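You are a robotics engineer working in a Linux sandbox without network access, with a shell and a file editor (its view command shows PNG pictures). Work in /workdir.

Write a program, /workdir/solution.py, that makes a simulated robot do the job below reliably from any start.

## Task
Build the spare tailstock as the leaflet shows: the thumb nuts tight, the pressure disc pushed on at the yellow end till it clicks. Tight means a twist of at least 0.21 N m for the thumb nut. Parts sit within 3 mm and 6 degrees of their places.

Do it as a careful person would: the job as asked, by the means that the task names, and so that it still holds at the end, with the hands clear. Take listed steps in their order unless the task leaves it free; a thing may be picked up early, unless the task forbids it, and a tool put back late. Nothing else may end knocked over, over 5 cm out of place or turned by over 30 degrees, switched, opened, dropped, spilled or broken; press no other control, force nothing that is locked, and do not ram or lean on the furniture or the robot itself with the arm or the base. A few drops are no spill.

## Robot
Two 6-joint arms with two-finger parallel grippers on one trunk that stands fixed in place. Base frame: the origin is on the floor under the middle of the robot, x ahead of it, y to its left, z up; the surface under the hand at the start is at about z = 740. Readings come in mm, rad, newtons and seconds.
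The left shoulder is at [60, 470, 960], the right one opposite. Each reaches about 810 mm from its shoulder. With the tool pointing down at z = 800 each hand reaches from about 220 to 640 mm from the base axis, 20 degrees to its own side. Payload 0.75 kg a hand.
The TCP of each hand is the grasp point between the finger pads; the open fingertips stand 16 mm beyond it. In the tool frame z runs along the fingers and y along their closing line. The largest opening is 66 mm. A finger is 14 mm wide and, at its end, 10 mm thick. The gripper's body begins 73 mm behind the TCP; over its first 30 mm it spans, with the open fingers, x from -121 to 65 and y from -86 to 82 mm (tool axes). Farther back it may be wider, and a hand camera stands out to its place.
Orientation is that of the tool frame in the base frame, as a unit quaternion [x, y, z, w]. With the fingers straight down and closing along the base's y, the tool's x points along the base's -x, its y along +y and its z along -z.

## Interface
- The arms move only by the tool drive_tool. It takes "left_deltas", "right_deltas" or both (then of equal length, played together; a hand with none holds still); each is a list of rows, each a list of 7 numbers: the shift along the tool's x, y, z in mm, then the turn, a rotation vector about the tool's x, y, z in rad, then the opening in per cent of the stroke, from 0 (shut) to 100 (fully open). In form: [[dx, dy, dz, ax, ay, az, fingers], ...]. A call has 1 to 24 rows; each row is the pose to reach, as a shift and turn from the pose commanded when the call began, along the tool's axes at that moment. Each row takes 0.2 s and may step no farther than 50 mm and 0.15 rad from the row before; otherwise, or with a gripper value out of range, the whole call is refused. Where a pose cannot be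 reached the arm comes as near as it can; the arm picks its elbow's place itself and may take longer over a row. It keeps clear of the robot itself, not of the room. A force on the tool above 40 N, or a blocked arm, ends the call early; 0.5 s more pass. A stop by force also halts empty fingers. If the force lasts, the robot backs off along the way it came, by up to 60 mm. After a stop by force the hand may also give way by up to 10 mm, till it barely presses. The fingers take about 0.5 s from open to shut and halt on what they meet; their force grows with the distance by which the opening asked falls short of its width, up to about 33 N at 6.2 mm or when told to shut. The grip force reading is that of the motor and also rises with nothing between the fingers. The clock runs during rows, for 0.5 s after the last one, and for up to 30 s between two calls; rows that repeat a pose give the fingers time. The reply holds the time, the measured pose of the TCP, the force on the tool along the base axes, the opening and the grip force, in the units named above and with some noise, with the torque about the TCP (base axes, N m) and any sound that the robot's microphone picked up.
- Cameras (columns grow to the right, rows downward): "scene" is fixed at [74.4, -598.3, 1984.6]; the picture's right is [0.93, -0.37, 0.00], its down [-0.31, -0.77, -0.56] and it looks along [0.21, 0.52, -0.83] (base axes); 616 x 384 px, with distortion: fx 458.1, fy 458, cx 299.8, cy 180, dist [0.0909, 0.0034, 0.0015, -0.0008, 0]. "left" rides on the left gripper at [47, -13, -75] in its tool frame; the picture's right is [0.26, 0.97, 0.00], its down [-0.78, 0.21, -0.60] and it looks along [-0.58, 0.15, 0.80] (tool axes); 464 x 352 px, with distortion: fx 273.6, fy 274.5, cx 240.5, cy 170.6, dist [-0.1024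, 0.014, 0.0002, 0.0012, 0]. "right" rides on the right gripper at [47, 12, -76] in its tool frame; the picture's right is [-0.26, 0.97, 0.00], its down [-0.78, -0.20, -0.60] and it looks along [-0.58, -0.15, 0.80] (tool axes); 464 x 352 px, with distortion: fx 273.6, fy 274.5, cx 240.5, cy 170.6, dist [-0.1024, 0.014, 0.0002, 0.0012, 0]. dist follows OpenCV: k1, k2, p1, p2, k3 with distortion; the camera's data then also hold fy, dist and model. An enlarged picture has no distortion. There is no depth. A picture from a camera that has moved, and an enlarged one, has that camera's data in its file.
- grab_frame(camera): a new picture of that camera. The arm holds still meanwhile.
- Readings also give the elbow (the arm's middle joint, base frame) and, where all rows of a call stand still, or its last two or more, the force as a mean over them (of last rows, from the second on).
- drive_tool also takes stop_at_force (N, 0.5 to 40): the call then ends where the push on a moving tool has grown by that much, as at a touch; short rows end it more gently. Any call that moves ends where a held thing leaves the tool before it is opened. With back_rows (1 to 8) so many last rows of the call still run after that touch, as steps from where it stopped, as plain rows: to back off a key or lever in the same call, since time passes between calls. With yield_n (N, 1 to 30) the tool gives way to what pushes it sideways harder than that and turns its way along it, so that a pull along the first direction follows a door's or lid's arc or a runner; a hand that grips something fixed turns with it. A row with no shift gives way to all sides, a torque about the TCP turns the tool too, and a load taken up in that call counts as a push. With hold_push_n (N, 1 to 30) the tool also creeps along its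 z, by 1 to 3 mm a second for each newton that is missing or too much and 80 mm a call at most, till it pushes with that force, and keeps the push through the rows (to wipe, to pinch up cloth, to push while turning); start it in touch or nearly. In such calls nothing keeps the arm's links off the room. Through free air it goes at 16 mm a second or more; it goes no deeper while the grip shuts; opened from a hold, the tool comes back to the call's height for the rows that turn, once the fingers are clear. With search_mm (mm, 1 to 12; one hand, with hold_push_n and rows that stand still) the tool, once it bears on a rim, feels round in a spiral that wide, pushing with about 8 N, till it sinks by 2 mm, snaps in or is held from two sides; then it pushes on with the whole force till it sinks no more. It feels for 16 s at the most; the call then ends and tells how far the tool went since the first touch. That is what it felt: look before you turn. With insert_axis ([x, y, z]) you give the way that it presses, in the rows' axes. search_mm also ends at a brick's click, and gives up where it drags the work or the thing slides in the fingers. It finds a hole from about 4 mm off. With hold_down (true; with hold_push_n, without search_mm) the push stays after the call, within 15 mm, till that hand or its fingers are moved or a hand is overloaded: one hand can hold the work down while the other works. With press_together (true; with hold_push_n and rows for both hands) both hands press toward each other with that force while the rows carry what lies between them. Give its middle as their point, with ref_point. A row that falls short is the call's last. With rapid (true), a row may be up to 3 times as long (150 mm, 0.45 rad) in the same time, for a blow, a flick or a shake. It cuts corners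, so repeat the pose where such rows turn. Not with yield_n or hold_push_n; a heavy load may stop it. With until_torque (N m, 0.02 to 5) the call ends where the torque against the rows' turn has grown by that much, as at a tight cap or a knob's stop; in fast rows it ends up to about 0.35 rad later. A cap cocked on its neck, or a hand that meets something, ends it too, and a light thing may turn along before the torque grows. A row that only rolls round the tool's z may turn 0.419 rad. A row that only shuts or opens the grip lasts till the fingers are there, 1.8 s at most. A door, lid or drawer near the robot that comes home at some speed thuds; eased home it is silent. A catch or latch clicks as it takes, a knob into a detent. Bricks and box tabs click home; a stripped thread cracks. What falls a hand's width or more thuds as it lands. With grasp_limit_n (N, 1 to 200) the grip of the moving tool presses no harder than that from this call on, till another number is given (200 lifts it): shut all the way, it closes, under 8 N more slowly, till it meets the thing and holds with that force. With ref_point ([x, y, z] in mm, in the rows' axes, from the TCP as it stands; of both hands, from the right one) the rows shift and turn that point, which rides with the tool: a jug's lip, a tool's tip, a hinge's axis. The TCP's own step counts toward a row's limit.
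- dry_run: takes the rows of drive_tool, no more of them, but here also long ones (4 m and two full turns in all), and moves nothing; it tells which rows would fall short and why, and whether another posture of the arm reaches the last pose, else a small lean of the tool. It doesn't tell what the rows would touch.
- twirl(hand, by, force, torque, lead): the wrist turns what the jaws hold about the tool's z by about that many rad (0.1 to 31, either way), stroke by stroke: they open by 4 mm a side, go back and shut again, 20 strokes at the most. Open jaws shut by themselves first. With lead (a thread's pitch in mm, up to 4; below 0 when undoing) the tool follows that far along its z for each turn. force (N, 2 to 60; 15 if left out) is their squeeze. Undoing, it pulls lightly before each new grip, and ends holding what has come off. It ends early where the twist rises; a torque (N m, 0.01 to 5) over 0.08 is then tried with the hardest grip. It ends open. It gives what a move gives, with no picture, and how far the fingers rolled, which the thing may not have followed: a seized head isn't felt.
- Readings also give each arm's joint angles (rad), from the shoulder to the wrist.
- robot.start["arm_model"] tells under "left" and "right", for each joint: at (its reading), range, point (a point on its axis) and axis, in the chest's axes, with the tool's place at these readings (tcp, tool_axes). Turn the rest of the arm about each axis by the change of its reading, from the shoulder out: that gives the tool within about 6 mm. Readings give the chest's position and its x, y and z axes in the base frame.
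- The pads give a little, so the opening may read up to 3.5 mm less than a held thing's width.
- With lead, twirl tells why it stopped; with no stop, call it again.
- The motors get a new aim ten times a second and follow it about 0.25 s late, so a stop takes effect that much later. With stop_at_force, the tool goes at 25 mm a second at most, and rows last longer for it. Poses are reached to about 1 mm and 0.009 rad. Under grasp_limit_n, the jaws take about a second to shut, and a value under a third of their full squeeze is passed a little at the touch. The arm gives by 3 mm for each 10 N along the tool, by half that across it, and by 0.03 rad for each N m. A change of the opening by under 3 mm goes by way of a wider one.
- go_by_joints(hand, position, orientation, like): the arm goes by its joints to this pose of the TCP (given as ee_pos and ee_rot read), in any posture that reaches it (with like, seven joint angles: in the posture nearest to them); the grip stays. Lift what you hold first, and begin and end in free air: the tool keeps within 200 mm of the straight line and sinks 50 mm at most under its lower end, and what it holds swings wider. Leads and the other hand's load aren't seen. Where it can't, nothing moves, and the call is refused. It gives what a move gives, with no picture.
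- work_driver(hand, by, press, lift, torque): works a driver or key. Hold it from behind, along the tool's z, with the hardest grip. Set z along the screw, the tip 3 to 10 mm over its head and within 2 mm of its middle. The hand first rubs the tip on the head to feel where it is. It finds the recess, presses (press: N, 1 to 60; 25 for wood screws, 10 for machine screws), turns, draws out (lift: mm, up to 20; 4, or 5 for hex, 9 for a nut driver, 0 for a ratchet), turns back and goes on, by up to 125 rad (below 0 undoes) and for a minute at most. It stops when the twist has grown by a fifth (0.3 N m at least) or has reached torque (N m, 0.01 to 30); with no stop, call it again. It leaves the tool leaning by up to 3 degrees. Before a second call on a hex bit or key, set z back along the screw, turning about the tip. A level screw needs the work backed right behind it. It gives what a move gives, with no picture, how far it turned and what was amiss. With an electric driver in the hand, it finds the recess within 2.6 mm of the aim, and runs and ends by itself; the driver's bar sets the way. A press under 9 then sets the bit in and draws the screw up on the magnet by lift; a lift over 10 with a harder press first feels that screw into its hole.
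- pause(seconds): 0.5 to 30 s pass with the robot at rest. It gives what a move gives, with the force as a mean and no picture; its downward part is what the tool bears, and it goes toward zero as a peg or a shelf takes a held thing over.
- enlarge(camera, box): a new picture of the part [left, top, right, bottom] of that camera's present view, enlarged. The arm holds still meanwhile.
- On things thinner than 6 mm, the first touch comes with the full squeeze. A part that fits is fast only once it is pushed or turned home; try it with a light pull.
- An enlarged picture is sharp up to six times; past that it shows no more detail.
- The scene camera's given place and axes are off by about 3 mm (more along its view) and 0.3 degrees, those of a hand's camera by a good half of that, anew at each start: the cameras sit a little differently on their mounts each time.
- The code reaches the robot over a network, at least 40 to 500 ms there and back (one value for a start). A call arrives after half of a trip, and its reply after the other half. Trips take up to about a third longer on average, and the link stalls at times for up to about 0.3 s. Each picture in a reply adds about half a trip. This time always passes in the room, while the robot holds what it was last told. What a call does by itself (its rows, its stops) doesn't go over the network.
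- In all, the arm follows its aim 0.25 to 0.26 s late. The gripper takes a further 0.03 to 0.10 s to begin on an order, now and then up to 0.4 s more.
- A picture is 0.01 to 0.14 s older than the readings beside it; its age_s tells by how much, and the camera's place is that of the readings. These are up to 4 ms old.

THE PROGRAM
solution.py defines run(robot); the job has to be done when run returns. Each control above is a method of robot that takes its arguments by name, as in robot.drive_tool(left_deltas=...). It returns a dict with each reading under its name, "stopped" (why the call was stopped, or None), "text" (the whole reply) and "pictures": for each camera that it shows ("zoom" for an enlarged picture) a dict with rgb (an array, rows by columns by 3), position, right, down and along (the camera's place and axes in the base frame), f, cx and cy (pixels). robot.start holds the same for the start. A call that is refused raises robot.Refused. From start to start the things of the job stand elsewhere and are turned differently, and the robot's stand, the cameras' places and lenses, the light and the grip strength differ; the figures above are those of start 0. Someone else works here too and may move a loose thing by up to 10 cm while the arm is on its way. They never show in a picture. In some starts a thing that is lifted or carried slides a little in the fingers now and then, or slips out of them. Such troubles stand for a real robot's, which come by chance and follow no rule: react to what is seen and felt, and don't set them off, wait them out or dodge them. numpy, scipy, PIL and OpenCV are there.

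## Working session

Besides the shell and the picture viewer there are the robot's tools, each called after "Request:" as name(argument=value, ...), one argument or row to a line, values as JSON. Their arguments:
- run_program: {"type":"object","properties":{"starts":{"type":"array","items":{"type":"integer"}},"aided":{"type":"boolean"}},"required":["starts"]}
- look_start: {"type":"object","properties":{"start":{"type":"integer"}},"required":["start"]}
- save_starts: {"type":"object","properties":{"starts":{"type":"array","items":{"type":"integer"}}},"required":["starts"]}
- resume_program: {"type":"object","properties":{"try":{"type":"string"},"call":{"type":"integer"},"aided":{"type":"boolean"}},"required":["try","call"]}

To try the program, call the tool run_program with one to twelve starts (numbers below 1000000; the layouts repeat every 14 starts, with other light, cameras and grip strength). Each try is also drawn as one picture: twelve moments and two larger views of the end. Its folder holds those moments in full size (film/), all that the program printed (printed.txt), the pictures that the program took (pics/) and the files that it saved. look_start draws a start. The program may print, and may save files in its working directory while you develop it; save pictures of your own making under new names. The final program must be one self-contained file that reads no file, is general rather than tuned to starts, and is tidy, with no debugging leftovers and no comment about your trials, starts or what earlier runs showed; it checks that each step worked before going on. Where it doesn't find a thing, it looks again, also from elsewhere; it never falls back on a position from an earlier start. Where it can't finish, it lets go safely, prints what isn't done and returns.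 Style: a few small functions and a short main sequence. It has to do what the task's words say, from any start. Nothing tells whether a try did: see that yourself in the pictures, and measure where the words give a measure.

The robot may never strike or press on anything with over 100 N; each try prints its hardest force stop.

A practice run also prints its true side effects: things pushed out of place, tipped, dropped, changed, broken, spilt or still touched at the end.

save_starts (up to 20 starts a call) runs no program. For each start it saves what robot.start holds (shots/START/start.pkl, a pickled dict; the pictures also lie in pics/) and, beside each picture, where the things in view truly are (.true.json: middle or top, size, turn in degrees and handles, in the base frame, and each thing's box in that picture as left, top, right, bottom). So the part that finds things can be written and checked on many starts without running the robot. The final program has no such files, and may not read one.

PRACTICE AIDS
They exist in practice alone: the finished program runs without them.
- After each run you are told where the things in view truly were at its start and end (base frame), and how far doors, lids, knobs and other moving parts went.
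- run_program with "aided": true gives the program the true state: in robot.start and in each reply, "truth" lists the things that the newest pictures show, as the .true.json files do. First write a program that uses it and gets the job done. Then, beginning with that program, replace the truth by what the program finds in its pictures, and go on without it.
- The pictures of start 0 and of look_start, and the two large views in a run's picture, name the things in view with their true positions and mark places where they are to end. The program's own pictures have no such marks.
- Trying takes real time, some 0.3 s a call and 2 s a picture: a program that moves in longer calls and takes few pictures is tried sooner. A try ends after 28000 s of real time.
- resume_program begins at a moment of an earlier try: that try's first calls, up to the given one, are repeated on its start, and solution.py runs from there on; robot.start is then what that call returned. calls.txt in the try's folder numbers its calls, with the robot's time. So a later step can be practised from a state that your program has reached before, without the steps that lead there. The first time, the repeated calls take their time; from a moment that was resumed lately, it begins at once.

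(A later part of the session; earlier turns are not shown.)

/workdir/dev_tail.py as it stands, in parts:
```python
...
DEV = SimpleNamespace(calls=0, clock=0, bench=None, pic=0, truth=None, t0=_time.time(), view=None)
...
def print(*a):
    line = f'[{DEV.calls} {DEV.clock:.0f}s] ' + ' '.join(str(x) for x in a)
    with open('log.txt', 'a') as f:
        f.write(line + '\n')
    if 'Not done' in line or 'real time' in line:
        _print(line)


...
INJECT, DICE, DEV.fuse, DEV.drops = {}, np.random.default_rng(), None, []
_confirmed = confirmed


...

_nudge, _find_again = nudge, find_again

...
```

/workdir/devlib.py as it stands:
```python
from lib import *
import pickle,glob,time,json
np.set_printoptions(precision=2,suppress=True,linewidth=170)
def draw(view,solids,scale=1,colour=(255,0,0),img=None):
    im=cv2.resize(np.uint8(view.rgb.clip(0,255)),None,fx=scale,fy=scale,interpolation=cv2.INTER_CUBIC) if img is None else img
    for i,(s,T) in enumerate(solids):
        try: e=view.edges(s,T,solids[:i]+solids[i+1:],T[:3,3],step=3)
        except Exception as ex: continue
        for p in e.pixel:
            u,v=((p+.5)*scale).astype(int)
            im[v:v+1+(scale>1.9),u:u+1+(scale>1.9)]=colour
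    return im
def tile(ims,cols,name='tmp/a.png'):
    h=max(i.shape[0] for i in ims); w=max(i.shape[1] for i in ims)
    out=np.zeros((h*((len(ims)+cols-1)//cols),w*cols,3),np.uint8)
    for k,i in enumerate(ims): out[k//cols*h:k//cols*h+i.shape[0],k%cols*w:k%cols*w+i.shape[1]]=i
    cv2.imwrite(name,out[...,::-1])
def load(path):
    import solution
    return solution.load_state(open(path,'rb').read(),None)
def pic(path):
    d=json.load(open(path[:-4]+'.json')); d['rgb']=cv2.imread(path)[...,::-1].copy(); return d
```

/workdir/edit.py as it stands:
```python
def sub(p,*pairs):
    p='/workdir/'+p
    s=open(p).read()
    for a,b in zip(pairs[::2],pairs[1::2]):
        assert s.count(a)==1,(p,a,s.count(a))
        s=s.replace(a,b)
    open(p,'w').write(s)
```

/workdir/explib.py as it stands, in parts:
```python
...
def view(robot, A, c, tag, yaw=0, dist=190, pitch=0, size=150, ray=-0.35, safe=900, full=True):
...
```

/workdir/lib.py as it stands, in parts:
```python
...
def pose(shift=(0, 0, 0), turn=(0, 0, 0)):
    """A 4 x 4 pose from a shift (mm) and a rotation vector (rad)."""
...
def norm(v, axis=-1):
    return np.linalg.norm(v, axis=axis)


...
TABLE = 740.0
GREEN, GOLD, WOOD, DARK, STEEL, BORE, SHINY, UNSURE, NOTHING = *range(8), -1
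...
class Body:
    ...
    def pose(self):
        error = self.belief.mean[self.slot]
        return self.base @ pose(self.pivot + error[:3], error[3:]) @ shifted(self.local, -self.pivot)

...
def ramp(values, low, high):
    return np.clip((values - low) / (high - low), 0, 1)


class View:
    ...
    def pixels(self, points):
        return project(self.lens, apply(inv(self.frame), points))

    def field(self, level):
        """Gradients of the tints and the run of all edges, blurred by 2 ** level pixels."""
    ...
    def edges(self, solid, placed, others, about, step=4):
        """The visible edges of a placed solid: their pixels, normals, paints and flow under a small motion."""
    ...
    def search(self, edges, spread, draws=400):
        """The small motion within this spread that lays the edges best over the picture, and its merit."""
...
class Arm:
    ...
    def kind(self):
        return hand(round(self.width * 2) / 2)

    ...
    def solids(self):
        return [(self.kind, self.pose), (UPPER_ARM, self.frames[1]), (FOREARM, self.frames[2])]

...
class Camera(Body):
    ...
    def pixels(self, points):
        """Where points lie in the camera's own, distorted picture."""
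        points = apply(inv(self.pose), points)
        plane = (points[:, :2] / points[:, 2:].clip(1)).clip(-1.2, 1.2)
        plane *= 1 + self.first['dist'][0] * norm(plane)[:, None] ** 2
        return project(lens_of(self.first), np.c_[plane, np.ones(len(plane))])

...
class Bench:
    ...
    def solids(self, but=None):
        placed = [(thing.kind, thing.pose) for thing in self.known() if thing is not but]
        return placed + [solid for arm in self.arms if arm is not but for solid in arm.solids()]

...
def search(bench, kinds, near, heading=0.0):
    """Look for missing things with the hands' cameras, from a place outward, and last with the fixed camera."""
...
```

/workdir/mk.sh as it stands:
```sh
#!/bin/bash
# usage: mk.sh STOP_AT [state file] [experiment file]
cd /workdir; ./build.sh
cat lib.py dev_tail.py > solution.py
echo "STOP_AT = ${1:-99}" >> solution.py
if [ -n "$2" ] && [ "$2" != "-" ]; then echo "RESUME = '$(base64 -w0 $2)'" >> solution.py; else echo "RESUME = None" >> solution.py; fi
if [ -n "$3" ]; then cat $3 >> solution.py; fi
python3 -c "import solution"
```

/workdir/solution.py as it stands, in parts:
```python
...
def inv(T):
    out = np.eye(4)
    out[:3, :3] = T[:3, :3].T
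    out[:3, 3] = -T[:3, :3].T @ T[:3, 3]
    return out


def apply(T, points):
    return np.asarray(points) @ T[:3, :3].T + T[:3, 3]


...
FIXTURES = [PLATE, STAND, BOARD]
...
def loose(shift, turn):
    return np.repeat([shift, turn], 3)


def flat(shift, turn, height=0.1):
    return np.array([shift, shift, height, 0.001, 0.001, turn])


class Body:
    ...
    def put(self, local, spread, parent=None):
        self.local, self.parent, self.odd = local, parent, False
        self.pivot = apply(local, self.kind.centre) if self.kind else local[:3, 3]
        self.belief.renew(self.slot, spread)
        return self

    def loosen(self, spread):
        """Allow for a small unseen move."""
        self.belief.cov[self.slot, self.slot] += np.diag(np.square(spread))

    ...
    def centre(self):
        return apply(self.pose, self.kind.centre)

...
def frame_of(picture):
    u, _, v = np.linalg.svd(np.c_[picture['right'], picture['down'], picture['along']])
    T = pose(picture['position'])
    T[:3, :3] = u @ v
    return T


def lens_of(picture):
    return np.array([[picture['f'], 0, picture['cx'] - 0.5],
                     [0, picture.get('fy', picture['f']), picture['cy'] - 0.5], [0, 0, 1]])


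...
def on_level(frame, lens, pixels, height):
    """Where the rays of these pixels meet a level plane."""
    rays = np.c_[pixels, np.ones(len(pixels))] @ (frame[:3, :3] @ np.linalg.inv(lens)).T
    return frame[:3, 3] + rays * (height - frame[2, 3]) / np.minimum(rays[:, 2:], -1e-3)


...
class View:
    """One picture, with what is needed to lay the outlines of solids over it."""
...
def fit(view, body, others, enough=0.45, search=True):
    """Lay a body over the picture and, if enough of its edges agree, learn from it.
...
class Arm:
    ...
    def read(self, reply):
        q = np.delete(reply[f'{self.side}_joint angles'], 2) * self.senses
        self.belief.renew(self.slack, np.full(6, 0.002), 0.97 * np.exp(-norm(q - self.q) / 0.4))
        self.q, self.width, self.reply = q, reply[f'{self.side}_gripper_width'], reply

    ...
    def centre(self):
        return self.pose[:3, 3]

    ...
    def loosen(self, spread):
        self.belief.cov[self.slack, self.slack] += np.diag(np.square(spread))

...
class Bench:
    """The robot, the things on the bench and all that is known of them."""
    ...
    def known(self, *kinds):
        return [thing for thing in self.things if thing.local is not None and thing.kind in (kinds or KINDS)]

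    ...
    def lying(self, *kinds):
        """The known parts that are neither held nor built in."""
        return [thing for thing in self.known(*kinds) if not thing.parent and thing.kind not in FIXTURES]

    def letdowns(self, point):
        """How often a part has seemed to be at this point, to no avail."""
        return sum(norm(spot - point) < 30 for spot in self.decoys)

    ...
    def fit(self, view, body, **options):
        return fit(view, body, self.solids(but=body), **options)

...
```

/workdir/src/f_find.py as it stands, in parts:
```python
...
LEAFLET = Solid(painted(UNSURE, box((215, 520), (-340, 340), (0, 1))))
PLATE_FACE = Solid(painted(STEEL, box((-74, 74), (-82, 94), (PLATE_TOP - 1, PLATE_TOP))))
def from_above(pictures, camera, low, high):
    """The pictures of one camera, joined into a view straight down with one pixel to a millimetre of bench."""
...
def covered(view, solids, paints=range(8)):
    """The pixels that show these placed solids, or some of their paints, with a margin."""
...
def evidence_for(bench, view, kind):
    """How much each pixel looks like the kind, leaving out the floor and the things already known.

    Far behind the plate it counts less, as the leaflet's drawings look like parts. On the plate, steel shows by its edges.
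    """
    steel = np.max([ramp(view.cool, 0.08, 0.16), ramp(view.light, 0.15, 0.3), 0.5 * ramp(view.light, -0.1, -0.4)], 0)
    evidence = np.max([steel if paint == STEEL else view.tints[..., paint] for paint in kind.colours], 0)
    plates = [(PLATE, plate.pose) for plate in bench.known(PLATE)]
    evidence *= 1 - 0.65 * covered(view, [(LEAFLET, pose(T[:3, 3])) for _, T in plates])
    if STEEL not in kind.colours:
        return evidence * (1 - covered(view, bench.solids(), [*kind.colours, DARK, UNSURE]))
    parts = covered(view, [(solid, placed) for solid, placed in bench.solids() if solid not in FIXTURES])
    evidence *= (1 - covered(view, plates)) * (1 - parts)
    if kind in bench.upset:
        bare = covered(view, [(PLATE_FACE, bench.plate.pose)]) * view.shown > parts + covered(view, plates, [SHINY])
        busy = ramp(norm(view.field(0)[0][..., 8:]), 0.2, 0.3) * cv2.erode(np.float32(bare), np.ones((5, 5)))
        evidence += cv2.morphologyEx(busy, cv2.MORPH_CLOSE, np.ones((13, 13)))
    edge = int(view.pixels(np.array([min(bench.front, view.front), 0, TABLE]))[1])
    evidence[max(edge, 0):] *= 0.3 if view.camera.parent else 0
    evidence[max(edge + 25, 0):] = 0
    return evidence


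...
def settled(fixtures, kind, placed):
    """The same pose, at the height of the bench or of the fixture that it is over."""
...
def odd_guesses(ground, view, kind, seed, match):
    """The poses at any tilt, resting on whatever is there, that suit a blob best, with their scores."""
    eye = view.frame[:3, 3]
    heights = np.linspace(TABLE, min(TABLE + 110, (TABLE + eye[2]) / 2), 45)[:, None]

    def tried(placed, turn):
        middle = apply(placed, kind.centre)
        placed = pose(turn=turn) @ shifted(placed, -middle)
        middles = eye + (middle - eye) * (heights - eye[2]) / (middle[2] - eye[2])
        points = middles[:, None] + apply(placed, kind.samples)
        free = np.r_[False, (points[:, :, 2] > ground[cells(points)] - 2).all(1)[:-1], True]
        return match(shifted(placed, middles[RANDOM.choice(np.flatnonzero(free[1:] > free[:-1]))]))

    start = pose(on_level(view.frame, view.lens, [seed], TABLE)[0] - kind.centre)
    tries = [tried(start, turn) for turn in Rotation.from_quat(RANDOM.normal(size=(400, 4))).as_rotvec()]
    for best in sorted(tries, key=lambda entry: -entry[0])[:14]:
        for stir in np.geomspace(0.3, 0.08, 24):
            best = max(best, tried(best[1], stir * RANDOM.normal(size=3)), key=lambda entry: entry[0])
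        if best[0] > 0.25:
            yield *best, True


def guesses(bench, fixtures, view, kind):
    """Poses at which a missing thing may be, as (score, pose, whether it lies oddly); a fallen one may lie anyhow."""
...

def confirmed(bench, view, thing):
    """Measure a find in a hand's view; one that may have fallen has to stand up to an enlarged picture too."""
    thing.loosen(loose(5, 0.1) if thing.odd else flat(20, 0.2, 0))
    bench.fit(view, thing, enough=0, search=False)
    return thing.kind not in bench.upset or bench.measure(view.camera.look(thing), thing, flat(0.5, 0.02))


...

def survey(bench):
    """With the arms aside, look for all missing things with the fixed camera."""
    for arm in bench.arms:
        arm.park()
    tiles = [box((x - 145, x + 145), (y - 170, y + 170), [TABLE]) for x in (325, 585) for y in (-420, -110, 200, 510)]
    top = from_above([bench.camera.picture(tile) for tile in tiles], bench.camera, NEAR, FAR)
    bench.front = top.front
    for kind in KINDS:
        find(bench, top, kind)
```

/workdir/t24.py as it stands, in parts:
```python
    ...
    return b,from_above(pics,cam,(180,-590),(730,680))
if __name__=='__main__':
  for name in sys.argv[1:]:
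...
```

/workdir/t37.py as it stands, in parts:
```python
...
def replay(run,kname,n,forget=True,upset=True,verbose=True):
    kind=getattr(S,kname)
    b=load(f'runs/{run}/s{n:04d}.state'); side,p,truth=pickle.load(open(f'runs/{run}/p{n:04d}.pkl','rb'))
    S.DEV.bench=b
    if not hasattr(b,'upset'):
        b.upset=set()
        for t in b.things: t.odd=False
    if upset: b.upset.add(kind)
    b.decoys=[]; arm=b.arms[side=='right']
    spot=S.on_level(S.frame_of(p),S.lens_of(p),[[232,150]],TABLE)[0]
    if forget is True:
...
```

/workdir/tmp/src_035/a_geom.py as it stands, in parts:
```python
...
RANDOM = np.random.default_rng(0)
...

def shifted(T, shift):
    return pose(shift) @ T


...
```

View /workdir/tmp/a.png

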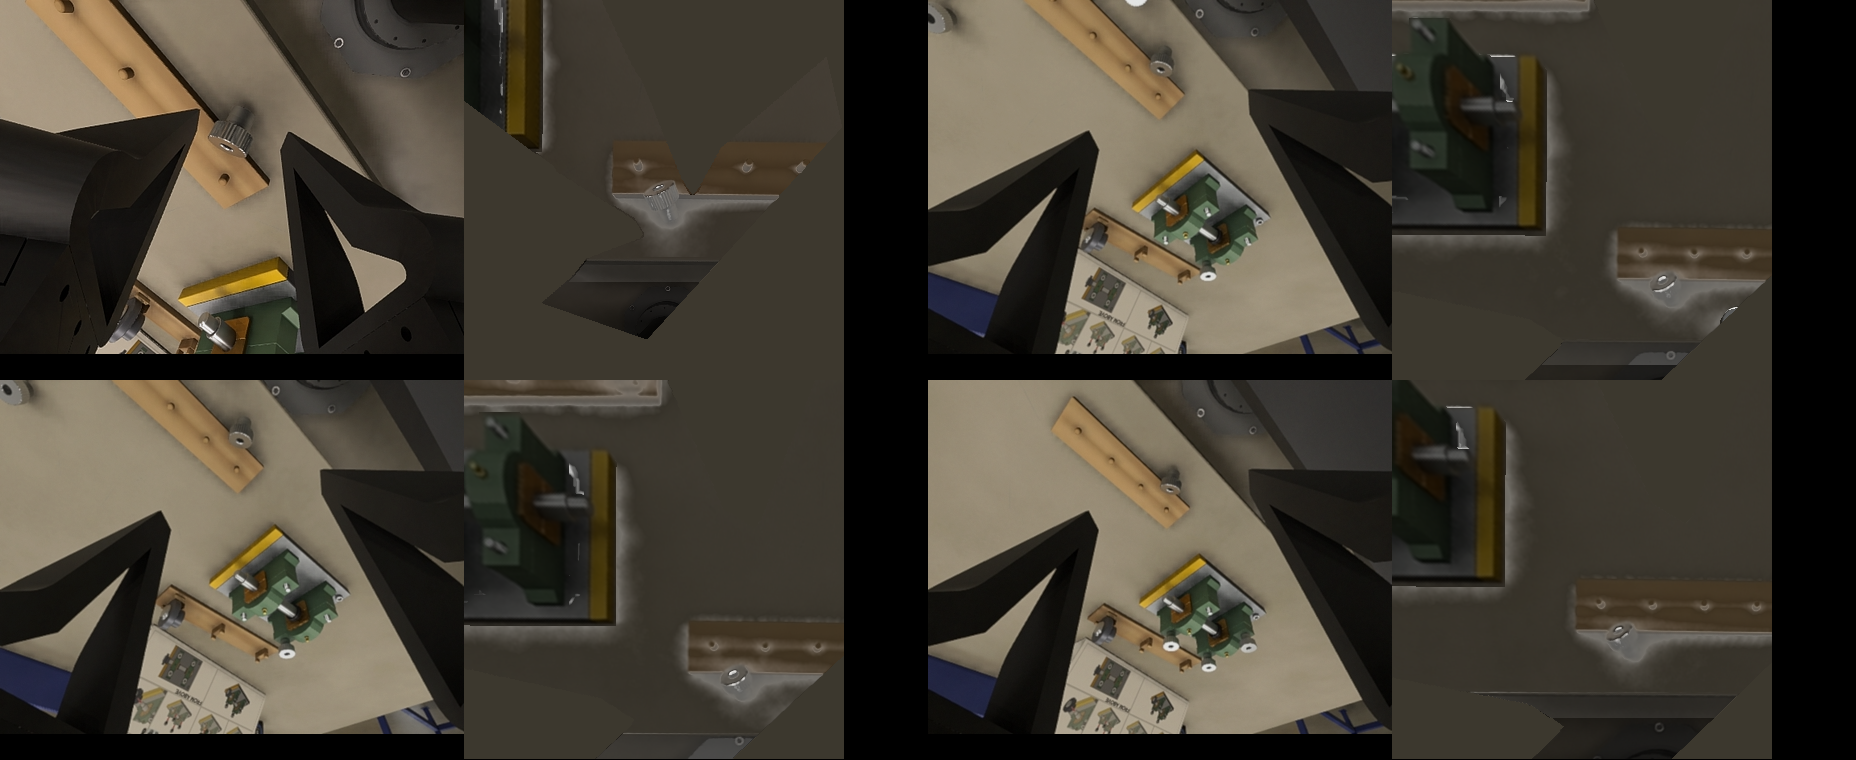

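```bash
cd /workdir && cat > tmp/ed.py <<'EOF'
from edit import sub
sub('src/f_find.py', '''    Far behind the plate it counts less, as the leaflet's drawings look like parts. On the plate, steel shows by its edges.
''', '''    Far behind the plate it counts less, as the leaflet's drawings look like parts.
    Fallen steel may be dull, or lie on the plate; then it shows by its edges.
''', '''    evidence *= 1 - 0.65 * covered(view, [(LEAFLET, pose(T[:3, 3])) for _, T in plates])
    if STEEL not in kind.colours:
        return evidence * (1 - covered(view, bench.solids(), [*kind.colours, DARK, UNSURE]))
''', '''    weight = 1 - 0.65 * covered(view, [(LEAFLET, pose(T[:3, 3])) for _, T in plates])
    if STEEL not in kind.colours:
        return evidence * weight * (1 - covered(view, bench.solids(), [*kind.colours, DARK, UNSURE]))
''', '''    evidence *= (1 - covered(view, plates)) * (1 - parts)
    if kind in bench.upset:
        bare = covered(view, [(PLATE_FACE, bench.plate.pose)]) * view.shown > parts + covered(view, plates, [SHINY])
        busy = ramp(norm(view.field(0)[0][..., 8:]), 0.2, 0.3) * cv2.erode(np.float32(bare), np.ones((5, 5)))
        evidence += cv2.morphologyEx(busy, cv2.MORPH_CLOSE, np.ones((13, 13)))
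    edge = int(view.pixels(np.array([min(bench.front, view.front), 0, TABLE]))[1])
    evidence[max(edge, 0):] *= 0.3 if view.camera.parent else 0
    evidence[max(edge + 25, 0):] = 0
    return evidence
''', '''    bare = (1 - covered(view, plates)) * (1 - parts)
    evidence *= bare
    if kind in bench.upset:
        bare += covered(view, [(PLATE_FACE, bench.plate.pose)]) > parts + covered(view, plates, [SHINY])
        busy = ramp(norm(view.field(0)[0][..., 8:]), 0.2, 0.3) * cv2.erode(bare * view.shown, np.ones((5, 5)))
        evidence = np.maximum(evidence, cv2.morphologyEx(busy, cv2.MORPH_CLOSE, np.ones((13, 13))))
    edge = int(view.pixels(np.array([min(bench.front, view.front), 0, TABLE]))[1])
    weight[max(edge, 0):] = 0.3 if view.camera.parent else 0
    weight[max(edge + 25, 0):] = 0
    return evidence * weight
''')
EOF
PYTHONPATH=/workdir python3 tmp/ed.py; ./mk.sh; export OMP_NUM_THREADS=1 OPENBLAS_NUM_THREADS=1; python3 t37.py 035_start320 NUT 856 522 524 861
```

```text
035_start320 856 86 ideas 16.6s found [(array([296., -84., 754.]), False)]
    0.87 share 0.64/52 score 0.46 False [296. -84. 754.] [ 0. -1.  0.]
    0.86 share 0.71/54 score 0.50 True [293. -85. 753.] [-0.54 -0.49  0.68]
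    0.85 share 0.61/38 score 0.48 False [296. -83. 754.] [-0. -1.  0.]
    0.85 share 0.69/53 score 0.52 True [298. -81. 751.] [-0.83 -0.56 -0.05]
035_start320 522 78 ideas 13.1s found [(array([556., 147., 752.]), False)]
    0.90 share 0.74/10 score 0.32 False [556. 147. 752.] [ 0.   -0.95  0.32]
    0.82 share 0.69/14 score 0.26 False [552. 134. 754.] [-0. -1.  0.]
    0.80 share 0.70/8 score 0.40 True [557. 152. 751.] [ 0.71  0.17 -0.68]
    0.79 share 0.70/14 score 0.39 True [558. 154. 750.] [-0.87 -0.47 -0.12]
035_start320 524 86 ideas 11.7s found [(array([295., -82., 754.]), False)]
    0.90 share 0.73/26 score 0.35 False [295. -82. 754.] [0. 0. 1.]
    0.89 share 0.69/26 score 0.40 False [291. -85. 754.] [ 0. -1.  0.]
    0.87 share 0.67/29 score 0.40 False [291. -82. 752.] [ 0.   -0.95  0.32]
    0.83 share 0.61/28 score 0.43 False [297. -80. 754.] [ 0. -1.  0.]
035_start320 861 84 ideas 9.8s found [(array([297., -82., 752.]), False)]
    1.00 share 0.78/20 score 0.43 False [297. -82. 752.] [ 0.   -0.95  0.32]
    0.92 share 0.69/16 score 0.46 False [299. -82. 754.] [ 0. -1. -0.]
    0.91 share 0.77/19 score 0.29 False [297. -83. 752.] [ 0.   -0.95  0.32]
    0.89 share 0.68/26 score 0.42 False [299. -76. 752.] [-0.   -0.95  0.32]
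```

View /workdir/tmp/a.png

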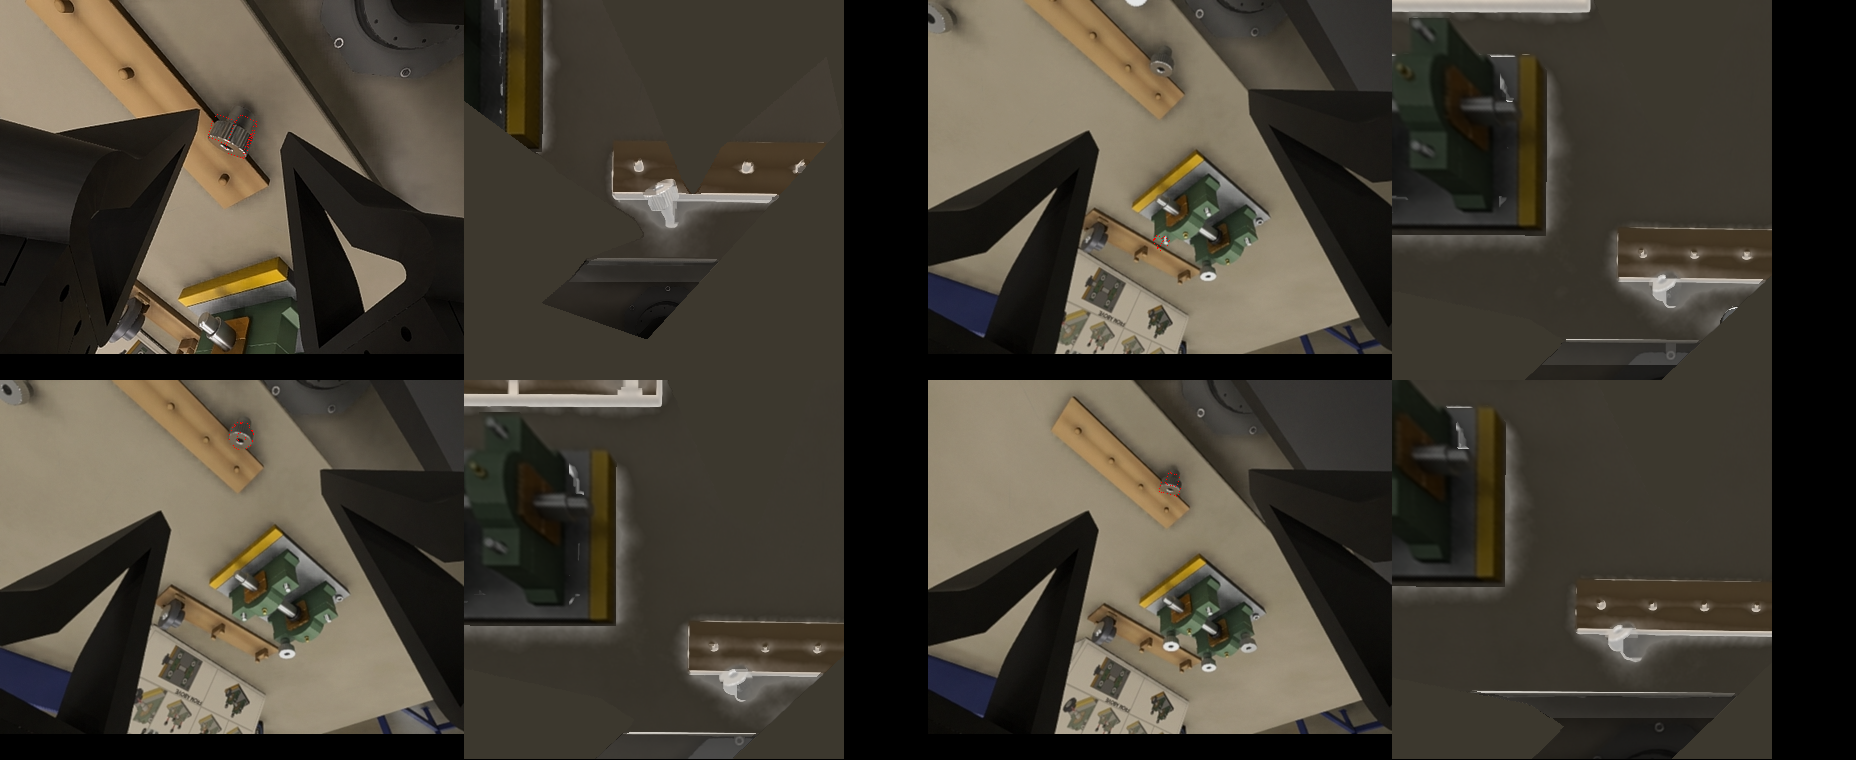

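```bash
cd /workdir && cp src/f_find.py tmp/f_find_old.py && python3 - <<'EOF'
s=open('src/f_find.py').read()
a=s.index('def confirmed(bench'); b=s.index('def survey(bench')
new='''def trial(bench, view, thing, placed, odd):
    """How well a missing thing would suit a view near this pose."""
    result = bench.fit(view, thing.put(placed, loose(4, 0.15) if odd else flat(5, 0.15, 0.5)), enough=2)
    result.middle, result.odd, thing.local = apply(result.pose, thing.kind.centre), odd, None
    return result


def confirmed(bench, fixtures, view, thing, rivals):
    """Take a thing to lie at the first of some poses; if it may have fallen, an enlarged picture has the last word."""
    best, by_hand = rivals[0], bool(view.camera.parent)
    doubtful = by_hand and thing.kind in bench.upset
    if doubtful:
        view = view.camera.look(thing.put(best.pose, np.zeros(6)))
        best = max((trial(bench, view, thing, rival.pose, rival.odd) for rival in rivals[:10]),
                   key=lambda rival: rival.share - rival.odd / 15)
        if best.share < 0.5:
            return False
    resting = settled(fixtures, thing.kind, best.pose)
    thing.put(best.pose if best.odd or best.pose[2, 3] > resting[2, 3] + 6 else resting, flat(7, 0.03, 0.3)).odd = best.odd
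    if by_hand:
        thing.loosen(loose(5, 0.1) if best.odd else flat(20, 0.2, 0))
        bench.fit(view, thing, enough=0, search=False)
    return True


def find(bench, top, kind, view=None, hints=()):
    """Look for the missing things of a kind in a view from above; a finer view of the same moment may judge."""
    missing, view, ranked, found, refuted = bench.missing(kind), view or top, [], [], []
    fixtures = [(thing.kind, inv(thing.pose)) for thing in bench.known(*FIXTURES)]
    for score, placed, odd in [*hints, *guesses(bench, fixtures, top, kind)] if missing else []:
        guess = trial(bench, view, missing[0], placed, odd)
        doubt = bench.letdowns(guess.middle) / 6 + ramp(min(bench.front, top.front) - guess.middle[0], 10, 25) + odd / 10
        guess.merit = guess.share + score / 2 - doubt
        ranked.append(guess)
    ranked.sort(key=lambda guess: -guess.merit)
    for guess in ranked:
        rivals = [guess, *(other for other in ranked if other is not guess and norm(other.middle - guess.middle) < 15)]
        taken = any(norm(thing.centre - guess.middle) < 15 if thing.parent
                    else norm(top.pixels(thing.centre) - top.pixels(guess.middle)) < 25 for thing in bench.known(kind))
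        taken |= len(refuted) > 4 or any(norm(middle - guess.middle) < 8 for middle in refuted)
        if missing and guess.merit > (0.68 if kind in FIXTURES else 0.8) and not taken:
            if confirmed(bench, fixtures, view, missing[0], rivals):
                found.append(missing.pop(0))
            else:
                refuted.append(guess.middle)
    return found


'''
open('src/f_find.py','w').write(s[:a]+new+s[b:])
d=open('dev_tail.py').read()
a=d.index('def confirmed(bench'); b=d.index('_nudge, _find_again')
d=d[:a]+'''def confirmed(bench, fixtures, view, thing, rivals):
    r = _confirmed(bench, fixtures, view, thing, rivals)
    if thing.kind in bench.upset:
        print('  confirm', r, thing.kind.name, 'odd' * rivals[0].odd, rivals[0].middle.round(), '%.2f' % rivals[0].merit, len(rivals), *([thing.odd, thing.centre.round(), thing.pose[2, :3]] if r else []))
    return r


def trial(bench, view, thing, placed, odd):
    Bench.fit = _bench_fit
    try:
        return _trial(bench, view, thing, placed, odd)
    finally:
        Bench.fit = _fit


'''+d[b:]
d=d.replace('_confirmed = confirmed\n','_confirmed, _trial = confirmed, trial\n')
open('dev_tail.py','w').write(d)
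EOF
cat > t46.py <<'EOF'
"""replay find on stored hand views, with a made-up enlargement: run kind n..."""
import sys
from devlib import *
import solution as S
S.print=lambda *a:None
def replay(run,kname,n,upset=True):
    kind=getattr(S,kname)
    b=load(f'runs/{run}/s{n:04d}.state'); side,p,truth=pickle.load(open(f'runs/{run}/p{n:04d}.pkl','rb'))
    S.DEV.bench=b
    if upset: b.upset.add(kind)
    b.decoys=[]; arm=b.arms[side=='right']
    spot=S.on_level(S.frame_of(p),S.lens_of(p),[[232,150]],TABLE)[0]
    for t in b.lying(kind):
        if norm(t.centre-spot)<200: t.local=None
    view,top=S.View(p,arm.camera),S.from_above([p],arm.camera,spot[:2]-190,spot[:2]+190)
    zooms=[]
    def look(thing):
        c=view.pixels(thing.centre); k=min(3,120/np.ptp(view.pixels(apply(thing.pose,kind.corners)),axis=0).max()*1.6)
        M=np.array([[k,0,232-k*c[0]],[0,k,176-k*c[1]]]); q=dict(p,rgb=cv2.warpAffine(p['rgb'],M,(464,352),flags=cv2.INTER_CUBIC),f=p['f']*k,cx=k*(p['cx']-.5)+M[0,2]+.5,cy=k*(p['cy']-.5)+M[1,2]+.5)
        if 'fy' in q: q['fy']=p['fy']*k
        zooms.append(S.View(q,arm.camera)); return zooms[-1]
    arm.camera.look=look; t0=time.time()
    found=S.find(b,top,kind,view)
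    print(run,n,'%.0fs'%(time.time()-t0),len(zooms),'zooms',[(t.centre.round(),t.odd,t.pose[:3,2].round(2)) for t in found])
    return [draw(v,[(t.kind,t.pose) for t in found]) for v in [view,*zooms[-1:]]]
if __name__=='__main__':
    tile(sum([replay(sys.argv[1],sys.argv[2],int(n)) for n in sys.argv[3:]],[]),4)
EOF
./mk.sh; export OMP_NUM_THREADS=1 OPENBLAS_NUM_THREADS=1; python3 t46.py 035_start320 NUT 856 522 524 861
```

```text
035_start320 856 11s 2 zooms [(array([294., -85., 750.]), True, array([0.62, 0.31, 0.72]))]
035_start320 522 9s 1 zooms [(array([555., 149., 750.]), True, array([ 0.31, -0.81, -0.51]))]
035_start320 524 10s 3 zooms []
035_start320 861 7s 2 zooms []
```

View /workdir/tmp/a.png

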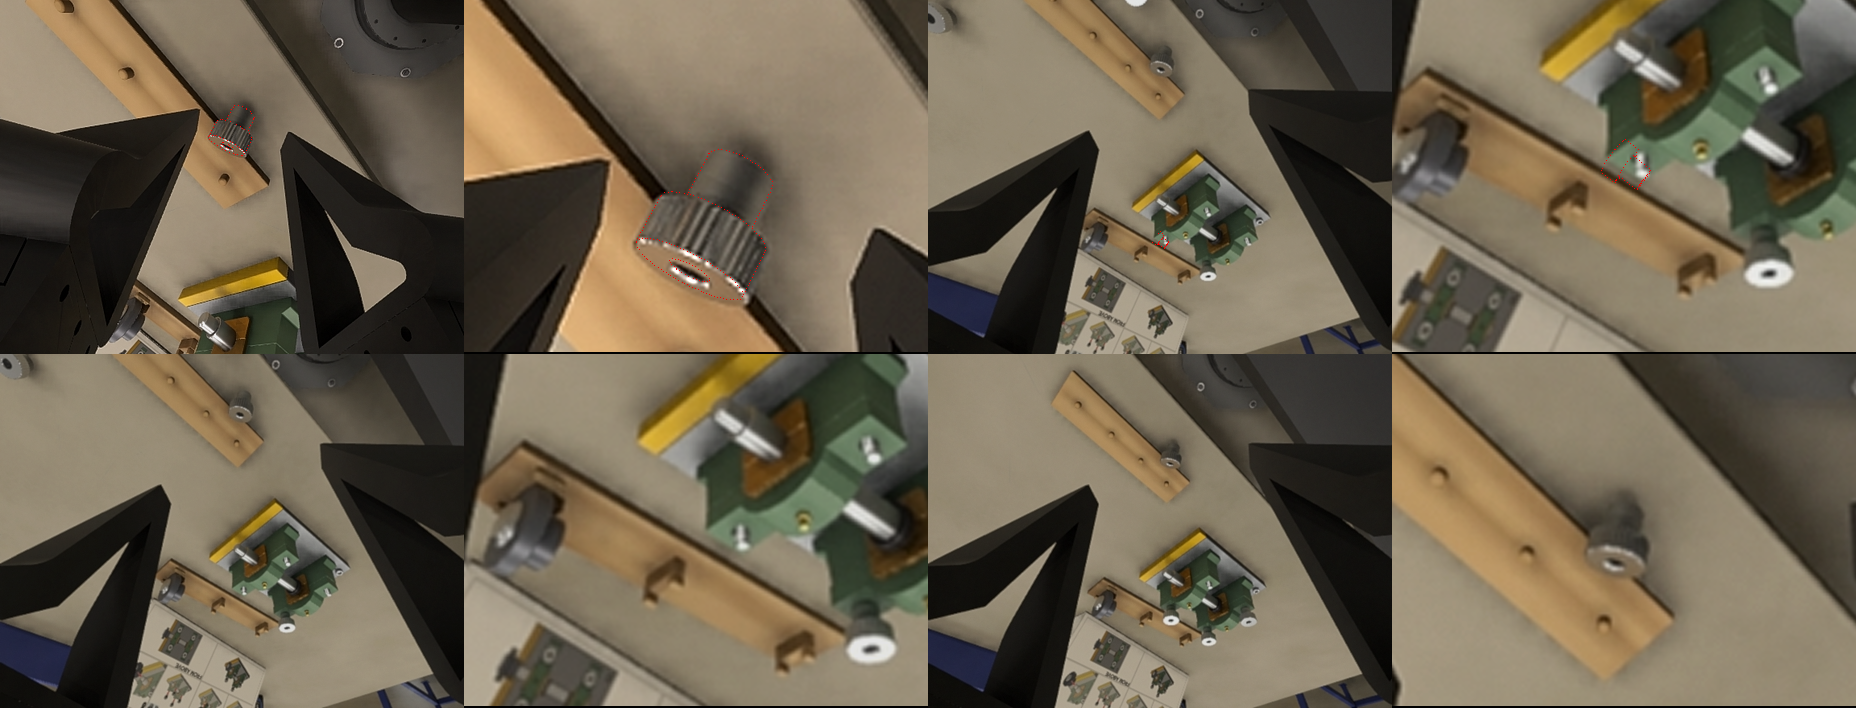

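```bash
cd /workdir && cat > t47.py <<'EOF'
import re,glob,sys
import numpy as np
T,F=[],[]
for f in sorted(sum([glob.glob(f'logs/{r}_start*.txt') for r in sys.argv[1:]],[])):
    L=open(f).read().split('\n')
    for i,l in enumerate(L):
        m=re.search(r'^\[(\d+) .*confirm (\w+) (nut|pressure disc|disc|spindle) (odd)? *(\[.*?\]) (\[.*?\])',l)
        if m:
            fits=[re.search(r'fit \S+ (\S+)/(\d+)',k) for k in L[i-3:i] if k.startswith('['+m.group(1)+' ') and ' fit ' in k]
            sh=max(float(x.group(1)) for x in fits); seen=fits[-1].group(2)
            nxt=next((k for k in L[i:] if 'taken' in k or 'inspect' in k),'')
            (T if m.group(2)=='True' else F).append((sh,seen,f[5:-4].replace('_start',':'),m.group(1),m.group(3),m.group(4) or '',m.group(6)))
print(len(T),len(F)); print('false',np.sort([x[0] for x in F])[::-1][:40])
print('true',np.sort([x[0] for x in T]))
for x in sorted(T)[:30]: print(*x)
EOF
python3 t47.py 032 033 034 035
```

```text
124 101
false [0.54 0.49 0.48 0.48 0.48 0.47 0.46 0.44 0.43 0.43 0.42 0.41 0.4  0.4
 0.4  0.4  0.4  0.39 0.39 0.39 0.38 0.38 0.38 0.37 0.37 0.36 0.36 0.36
 0.36 0.35 0.35 0.35 0.35 0.35 0.35 0.34 0.34 0.34 0.34 0.34]
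true [0.51 0.52 0.53 0.53 0.53 0.56 0.56 0.57 0.57 0.58 0.59 0.59 0.59 0.59
 0.59 0.6  0.6  0.6  0.6  0.6  0.6  0.6  0.61 0.61 0.61 0.61 0.62 0.62
 0.62 0.62 0.62 0.62 0.62 0.63 0.63 0.63 0.63 0.64 0.64 0.64 0.64 0.64
 0.64 0.65 0.65 0.65 0.65 0.65 0.65 0.65 0.66 0.66 0.66 0.66 0.66 0.66
 0.66 0.66 0.66 0.66 0.67 0.67 0.67 0.67 0.67 0.67 0.67 0.67 0.67 0.67
 0.67 0.68 0.68 0.68 0.68 0.68 0.68 0.68 0.68 0.68 0.68 0.68 0.68 0.68
 0.69 0.69 0.69 0.69 0.69 0.69 0.69 0.69 0.7  0.7  0.7  0.7  0.7  0.7
 0.7  0.7  0.7  0.7  0.71 0.71 0.71 0.71 0.71 0.71 0.72 0.72 0.72 0.73
 0.73 0.73 0.74 0.75 0.75 0.75 0.75 0.75 0.76 0.76 0.76 0.76]
0.51 279 032:2 519 nut odd [483.  49. 833.]
0.52 252 032:2 857 nut  [ 312. -286.  763.]
0.53 465 032:2 1733 disc odd [315. -99. 762.]
0.53 533 032:2 1730 disc odd [ 314. -100.  761.]
0.53 93 032:8 595 nut  [190. 124. 754.]
0.56 267 035:402 525 nut  [ 500. -423.  753.]
0.56 630 032:2 1700 disc  [ 433. -227.  757.]
0.57 20 032:2 567 nut  [234. 432. 752.]
0.57 268 032:2 516 nut odd [482.  48. 833.]
0.58 293 035:406 868 nut  [267.  60. 753.]
0.59 232 035:406 361 nut  [ 323. -148.  762.]
0.59 267 035:320 576 nut  [ 426. -289.  753.]
0.59 273 034:318 665 nut  [ 226. -245.  753.]
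0.59 294 032:11 774 nut  [462. -96. 752.]
0.59 599 032:2 1697 disc  [ 434. -227.  758.]
0.6 223 035:401 550 nut  [ 315. -242.  762.]
0.6 242 032:11 639 nut  [ 343. -186.  763.]
0.6 269 032:11 660 nut  [ 343. -188.  762.]
0.6 270 035:401 678 nut  [ 424. -200.  754.]
0.6 277 035:406 418 nut  [301. 122. 753.]
0.6 285 034:310 728 nut  [ 374. -272.  754.]
0.6 524 032:2 1716 disc odd [295. -91. 763.]
0.61 210 035:406 355 nut  [ 323. -146.  763.]
0.61 267 032:11 642 nut  [ 398. -219.  753.]
0.61 270 034:318 546 nut  [ 496. -424.  753.]
0.61 273 035:406 574 nut  [311.  30. 754.]
0.62 202 032:11 657 nut  [460. -96. 752.]
0.62 241 034:319 846 nut  [545. 104. 754.]
0.62 271 032:11 953 nut  [330. 251. 753.]
0.62 272 035:406 906 nut  [ 416. -113.  754.]
```

```bash
cd /workdir && cat > tmp/ed.py <<'EOF'
from edit import sub
sub('src/f_find.py', '''def confirmed(bench, fixtures, view, thing, rivals):
    """Take a thing to lie at the first of some poses; if it may have fallen, an enlarged picture has the last word."""
    best, by_hand = rivals[0], bool(view.camera.parent)
    doubtful = by_hand and thing.kind in bench.upset
    if doubtful:
        view = view.camera.look(thing.put(best.pose, np.zeros(6)))
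        best = max((trial(bench, view, thing, rival.pose, rival.odd) for rival in rivals[:10]),
                   key=lambda rival: rival.share - rival.odd / 15)
        if best.share < 0.5:
            return False
''', '''def likeliest(bench, view, thing, rivals):
    """The one of these guesses that stands up best to a close view, or else a tumbled pose at the same spot."""
    trials = [trial(bench, view, thing, rival.pose, rival.odd) for rival in rivals[:8]]
    if max(result.share for result in trials) < 0.56 and STEEL in thing.kind.colours:
        tumbled = [pose(rivals[0].middle, turn) @ shifted(rivals[0].pose, -rivals[0].middle) for turn in any_turns(30)]
        trials += filter(lambda result: result.share > 0.56, (trial(bench, view, thing, T, True) for T in tumbled))
    return max(trials, key=lambda result: result.share - result.odd / 15)


def confirmed(bench, fixtures, view, thing, rivals):
    """Take a thing to lie at the first of some guesses; if it may have fallen, an enlarged picture has the last word."""
    best, by_hand = rivals[0], bool(view.camera.parent)
    if by_hand and thing.kind in bench.upset:
        view = view.camera.look(thing.put(best.pose, np.zeros(6)))
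        best = likeliest(bench, view, thing, rivals)
        if best.share < 0.5:
            return False
''', 'Rotation.from_quat(RANDOM.normal(size=(400, 4))).as_rotvec()]', 'any_turns(400)]')
sub('src/a_geom.py', '''def shifted(T, shift):''', '''def any_turns(count):
    return Rotation.from_quat(RANDOM.normal(size=(count, 4))).as_rotvec()


def shifted(T, shift):''')
EOF
PYTHONPATH=/workdir python3 tmp/ed.py; ./mk.sh; export OMP_NUM_THREADS=1 OPENBLAS_NUM_THREADS=1; python3 t46.py 035_start320 NUT 856 522 524 861; grep -n "search\|inspect nut" logs/035_start406.txt | cut -c1-200 | head -20
```

```text
035_start320 856 9s 2 zooms [(array([294., -85., 750.]), True, array([0.62, 0.31, 0.72]))]
035_start320 522 7s 1 zooms [(array([549., 152., 749.]), True, array([-0.7 ,  0.01, -0.71]))]
035_start320 524 11s 3 zooms [(array([543., 136., 756.]), True, array([-0.48,  0.12, -0.87]))]
035_start320 861 9s 1 zooms [(array([292., -85., 756.]), True, array([0.62, 0.35, 0.7 ]))]
465:[314 756s] inspect nut left [ 318. -140.  763.] -> [(array([ 322.4, -146. ,  762.5]), 1.0)]
469:[318 788s] inspect nut right [ 297. -316.  754.] -> [(array([ 300. , -324.4,  753.5]), 1.0)]
473:[320 805s] inspect nut right [ 323. -146.  763.] -> [(array([ 322.5, -146.9,  762.5]), 1.0)]
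476:[322 826s] inspect nut right [ 300. -324.  754.] -> [(array([ 300.7, -323.3,  753.5]), 1.0)]
499:[339 884s] inspect nut left [299.  32. 754.] -> [(array([298.5,  32.5, 753.5]), 1.0)]
522:[352 909s] search [299.  33. 740.] [('nut', (array([322.,  36., 752.]), 0.3))]
530:[355 939s] inspect nut left [ 323. -147.  763.] -> [(array([ 322.5, -146.2,  762.5]), 1.0)]
539:[361 991s] inspect nut right [ 322. -146.  763.] -> [(array([ 323.6, -146. ,  762.4]), 1.0)]
563:[379 1073s] inspect nut left [300. 100. 754.] -> [(array([298.6, 103. , 753.4]), 1.0)]
588:[394 1111s] search [359. 119. 740.] [('nut', (array([262.,  61., 754.]), -1.0))]
598:[400 1168s] inspect nut right [479. -47. 754.] -> [(array([486.8, -53.7, 753.4]), 1.0)]
623:[418 1248s] inspect nut left [302. 121. 754.] -> [(array([300.3, 122.2, 753.5]), 1.0)]
704:[537 1476s] inspect nut right [323.  36. 752.] -> [(array([323.5,  36.4, 752.4]), 0.3)]
728:[553 1574s] inspect nut right [ 430. -100.  754.] -> [(array([432.9, -99.4, 753.6]), 0.0)]
754:[574 1663s] inspect nut left [311.  30. 754.] -> [(array([309.2,  29.8, 753.5]), 1.0)]
834:[695 1882s] inspect nut right [250. -13. 754.] -> [(array([250.4, -11.4, 753.6]), 0.0)]
869:[712 1926s] search [423. -91. 740.] [('nut', (array([ 380., -111.,  754.]), 0.0))]
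877:[715 1963s] inspect nut right [ 380. -111.  754.] -> [(array([ 381.1, -109.4,  753.7]), 0.0)]
899:[731 2044s] inspect nut right [ 430. -100.  754.] -> [(array([433.1, -97.2, 753.6]), -0.0)]
928:[750 2108s] inspect nut left [350.  12. 754.] -> [(array([349.9,  13.4, 753.5]), 1.0)]
```

```bash
cd /workdir && cat > tmp/ed.py <<'EOF'
from edit import sub
sub('src/f_find.py', '''    """How well a missing thing would suit a view near this pose."""
''', '''    """How well a missing thing would suit a view near this pose; a few edges prove less than many."""
''', '''    result.middle, result.odd, thing.local = apply(result.pose, thing.kind.centre), odd, None
''', '''    result.middle, result.odd, thing.local = apply(result.pose, thing.kind.centre), odd, None
    result.proof = result.share - 6 / (result.seen + 1)
''', 'if max(result.share for result in trials) < 0.56', 'if max(result.proof for result in trials) < 0.53',
'result.share > 0.56', 'result.proof > 0.53', 'result.share - result.odd / 15', 'result.proof - result.odd / 15', 'if best.share < 0.5:', 'if best.proof < 0.48:')
EOF
PYTHONPATH=/workdir python3 tmp/ed.py; ./mk.sh; export OMP_NUM_THREADS=1 OPENBLAS_NUM_THREADS=1; (python3 t46.py 035_start320 NUT 856 522 524 861 &  python3 t46.py 035_start406 NUT 349 350 351 391 392 709 710 2>&1 | grep -v "^ \|Traceback"; wait); grep -n "confirm\|again\|SLIPPED" logs/035_start406.txt | cut -c1-150 | head -20
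```

```text
FileNotFoundError: [Errno 2] No such file or directory: 'runs/035_start406/s0349.state'
035_start320 856 12s 3 zooms []
035_start320 522 8s 1 zooms []
035_start320 524 12s 2 zooms []
035_start320 861 9s 2 zooms []
508:[345 899s] SLIPPED nut from [299.  33. 772.] at [299.  33. 802.] w 0.0 rows 6
512:[348 902s] again ['nut'] [299.  33. 802.]
521:[352 909s]   confirm True nut  [323.  34. 752.] [322.  36. 752.] [-0.   -0.95  0.32] true []
528:[355 939s]   confirm True nut  [ 322. -146.  763.] [ 323. -146.  763.] [-0.  0.  1.] true []
537:[361 991s]   confirm True nut  [ 322. -148.  763.] [ 323. -148.  762.] [-0.  0.  1.] true []
560:[379 1073s]   confirm True nut  [300. 101. 754.] [301. 103. 753.] [-0. -0.  1.] true []
574:[386 1102s] SLIPPED nut from [300. 100. 801.] at [359. 119. 875.] w 0.2 rows 34
578:[389 1105s] again ['nut'] [359. 119. 875.]
587:[394 1111s]   confirm True nut  [263.  61. 754.] [262.  61. 754.] [-0. -0. -1.] true []
595:[400 1168s]   confirm True nut  [487. -53. 754.] [487. -53. 753.] [0. 0. 1.] true []
619:[418 1248s]   confirm True nut  [300. 121. 754.] [301. 122. 753.] [-0.  0.  1.] true []
699:[537 1476s]   confirm True nut  [324.  36. 752.] [324.  37. 752.] [-0.   -0.95  0.32] true []
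726:[553 1574s]   confirm True nut  [432. -97. 754.] [432. -98. 754.] [-0. -1.  0.] true []
749:[574 1663s]   confirm True nut  [311.  30. 754.] [311.  30. 754.] [-0.  0.  1.] true []
831:[695 1882s]   confirm True nut  [250. -11. 754.] [251. -11. 754.] [ 0. -1.  0.] true []
845:[702 1915s] SLIPPED nut from [248.  -2. 791.] at [423. -91. 782.] w 0.1 rows 12
849:[705 1918s] again ['nut'] [423. -91. 782.]
858:[710 1926s]   confirm False nut  [ 380. -108.  752.] [ 379. -108.  752.] [ 0.   -0.95  0.32] true []
863:[711 1926s]   confirm False nut  [ 374. -103.  752.] [ 375. -102.  752.] [ 0.   -0.95  0.32] true []
868:[712 1926s]   confirm True nut  [ 380. -110.  754.] [ 380. -111.  754.] [-0. -1.  0.] true []
```

```bash
cd /workdir && cat > t48.py <<'EOF'
"""real enlarged pictures of earlier confirms, judged anew"""
import sys,re,os
from devlib import *
import solution as S
S.print=lambda *a:None
out=[];ims=[]
for f in sorted(sum([glob.glob(f'logs/{r}_start*.txt') for r in sys.argv[2:]],[])):
    run=f[5:-4]
    for l in open(f):
        m=re.search(r'^\[(\d+) .*confirm (\w+) (nut|disc|spindle) (odd)? *\[(.*?)\]',l)
        if m and m.group(2)==sys.argv[1] and os.path.exists(f'runs/{run}/p{int(m.group(1)):04d}.pkl') and np.random.random()<(0.6 if sys.argv[1]=='False' else .5):
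            n=int(m.group(1)); b=load(f'runs/{run}/s{n:04d}.state'); side,p,_=pickle.load(open(f'runs/{run}/p{n:04d}.pkl','rb')); S.DEV.bench=b
            at=np.array(m.group(5).split(),float); kind=getattr(S,m.group(3).upper())
            th=min(b.lying(kind),key=lambda t:norm(t.centre-at)); view=S.View(p,b.arms[side=='right'].camera)
            g=S.SimpleNamespace(pose=th.pose,odd=bool(m.group(4)),middle=th.centre); th.local=None
            r=S.likeliest(b,view,th,[g]); out.append(r.proof)
            if (r.proof>0.48)!=(sys.argv[1]=='True'):
                print(run,n,at,'%.2f %d'%(r.proof,r.seen),r.odd); ims.append(draw(view,[(kind,r.pose)]))
print(sys.argv[1],np.sort(out))
if ims: tile(ims[:8],4,f'tmp/{sys.argv[1]}.png')
EOF
export OMP_NUM_THREADS=1 OPENBLAS_NUM_THREADS=1; (timeout 500 python3 t48.py True 034 035 > tmp/t.txt 2>&1 & timeout 500 python3 t48.py False 034 035; wait; cat tmp/t.txt)
```

```text
035_start401 547 [ 315. -235.  755.] 0.58 242 True
035_start406 710 [ 380. -108.  752.] 0.67 211 True
035_start406 749 [351.  20. 751.] 0.61 282 True
False [0.06 0.16 0.17 0.18 0.18 0.2  0.2  0.21 0.21 0.21 0.21 0.22 0.22 0.23 0.24 0.24 0.25 0.25 0.25 0.26 0.28 0.28 0.29 0.3  0.31 0.31 0.32 0.32 0.35 0.35 0.44 0.58 0.61 0.67]
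True [0.53 0.57 0.57 0.58 0.59 0.61 0.61 0.62 0.62 0.62 0.64 0.64 0.64 0.64 0.65 0.65 0.66 0.66 0.69]
```

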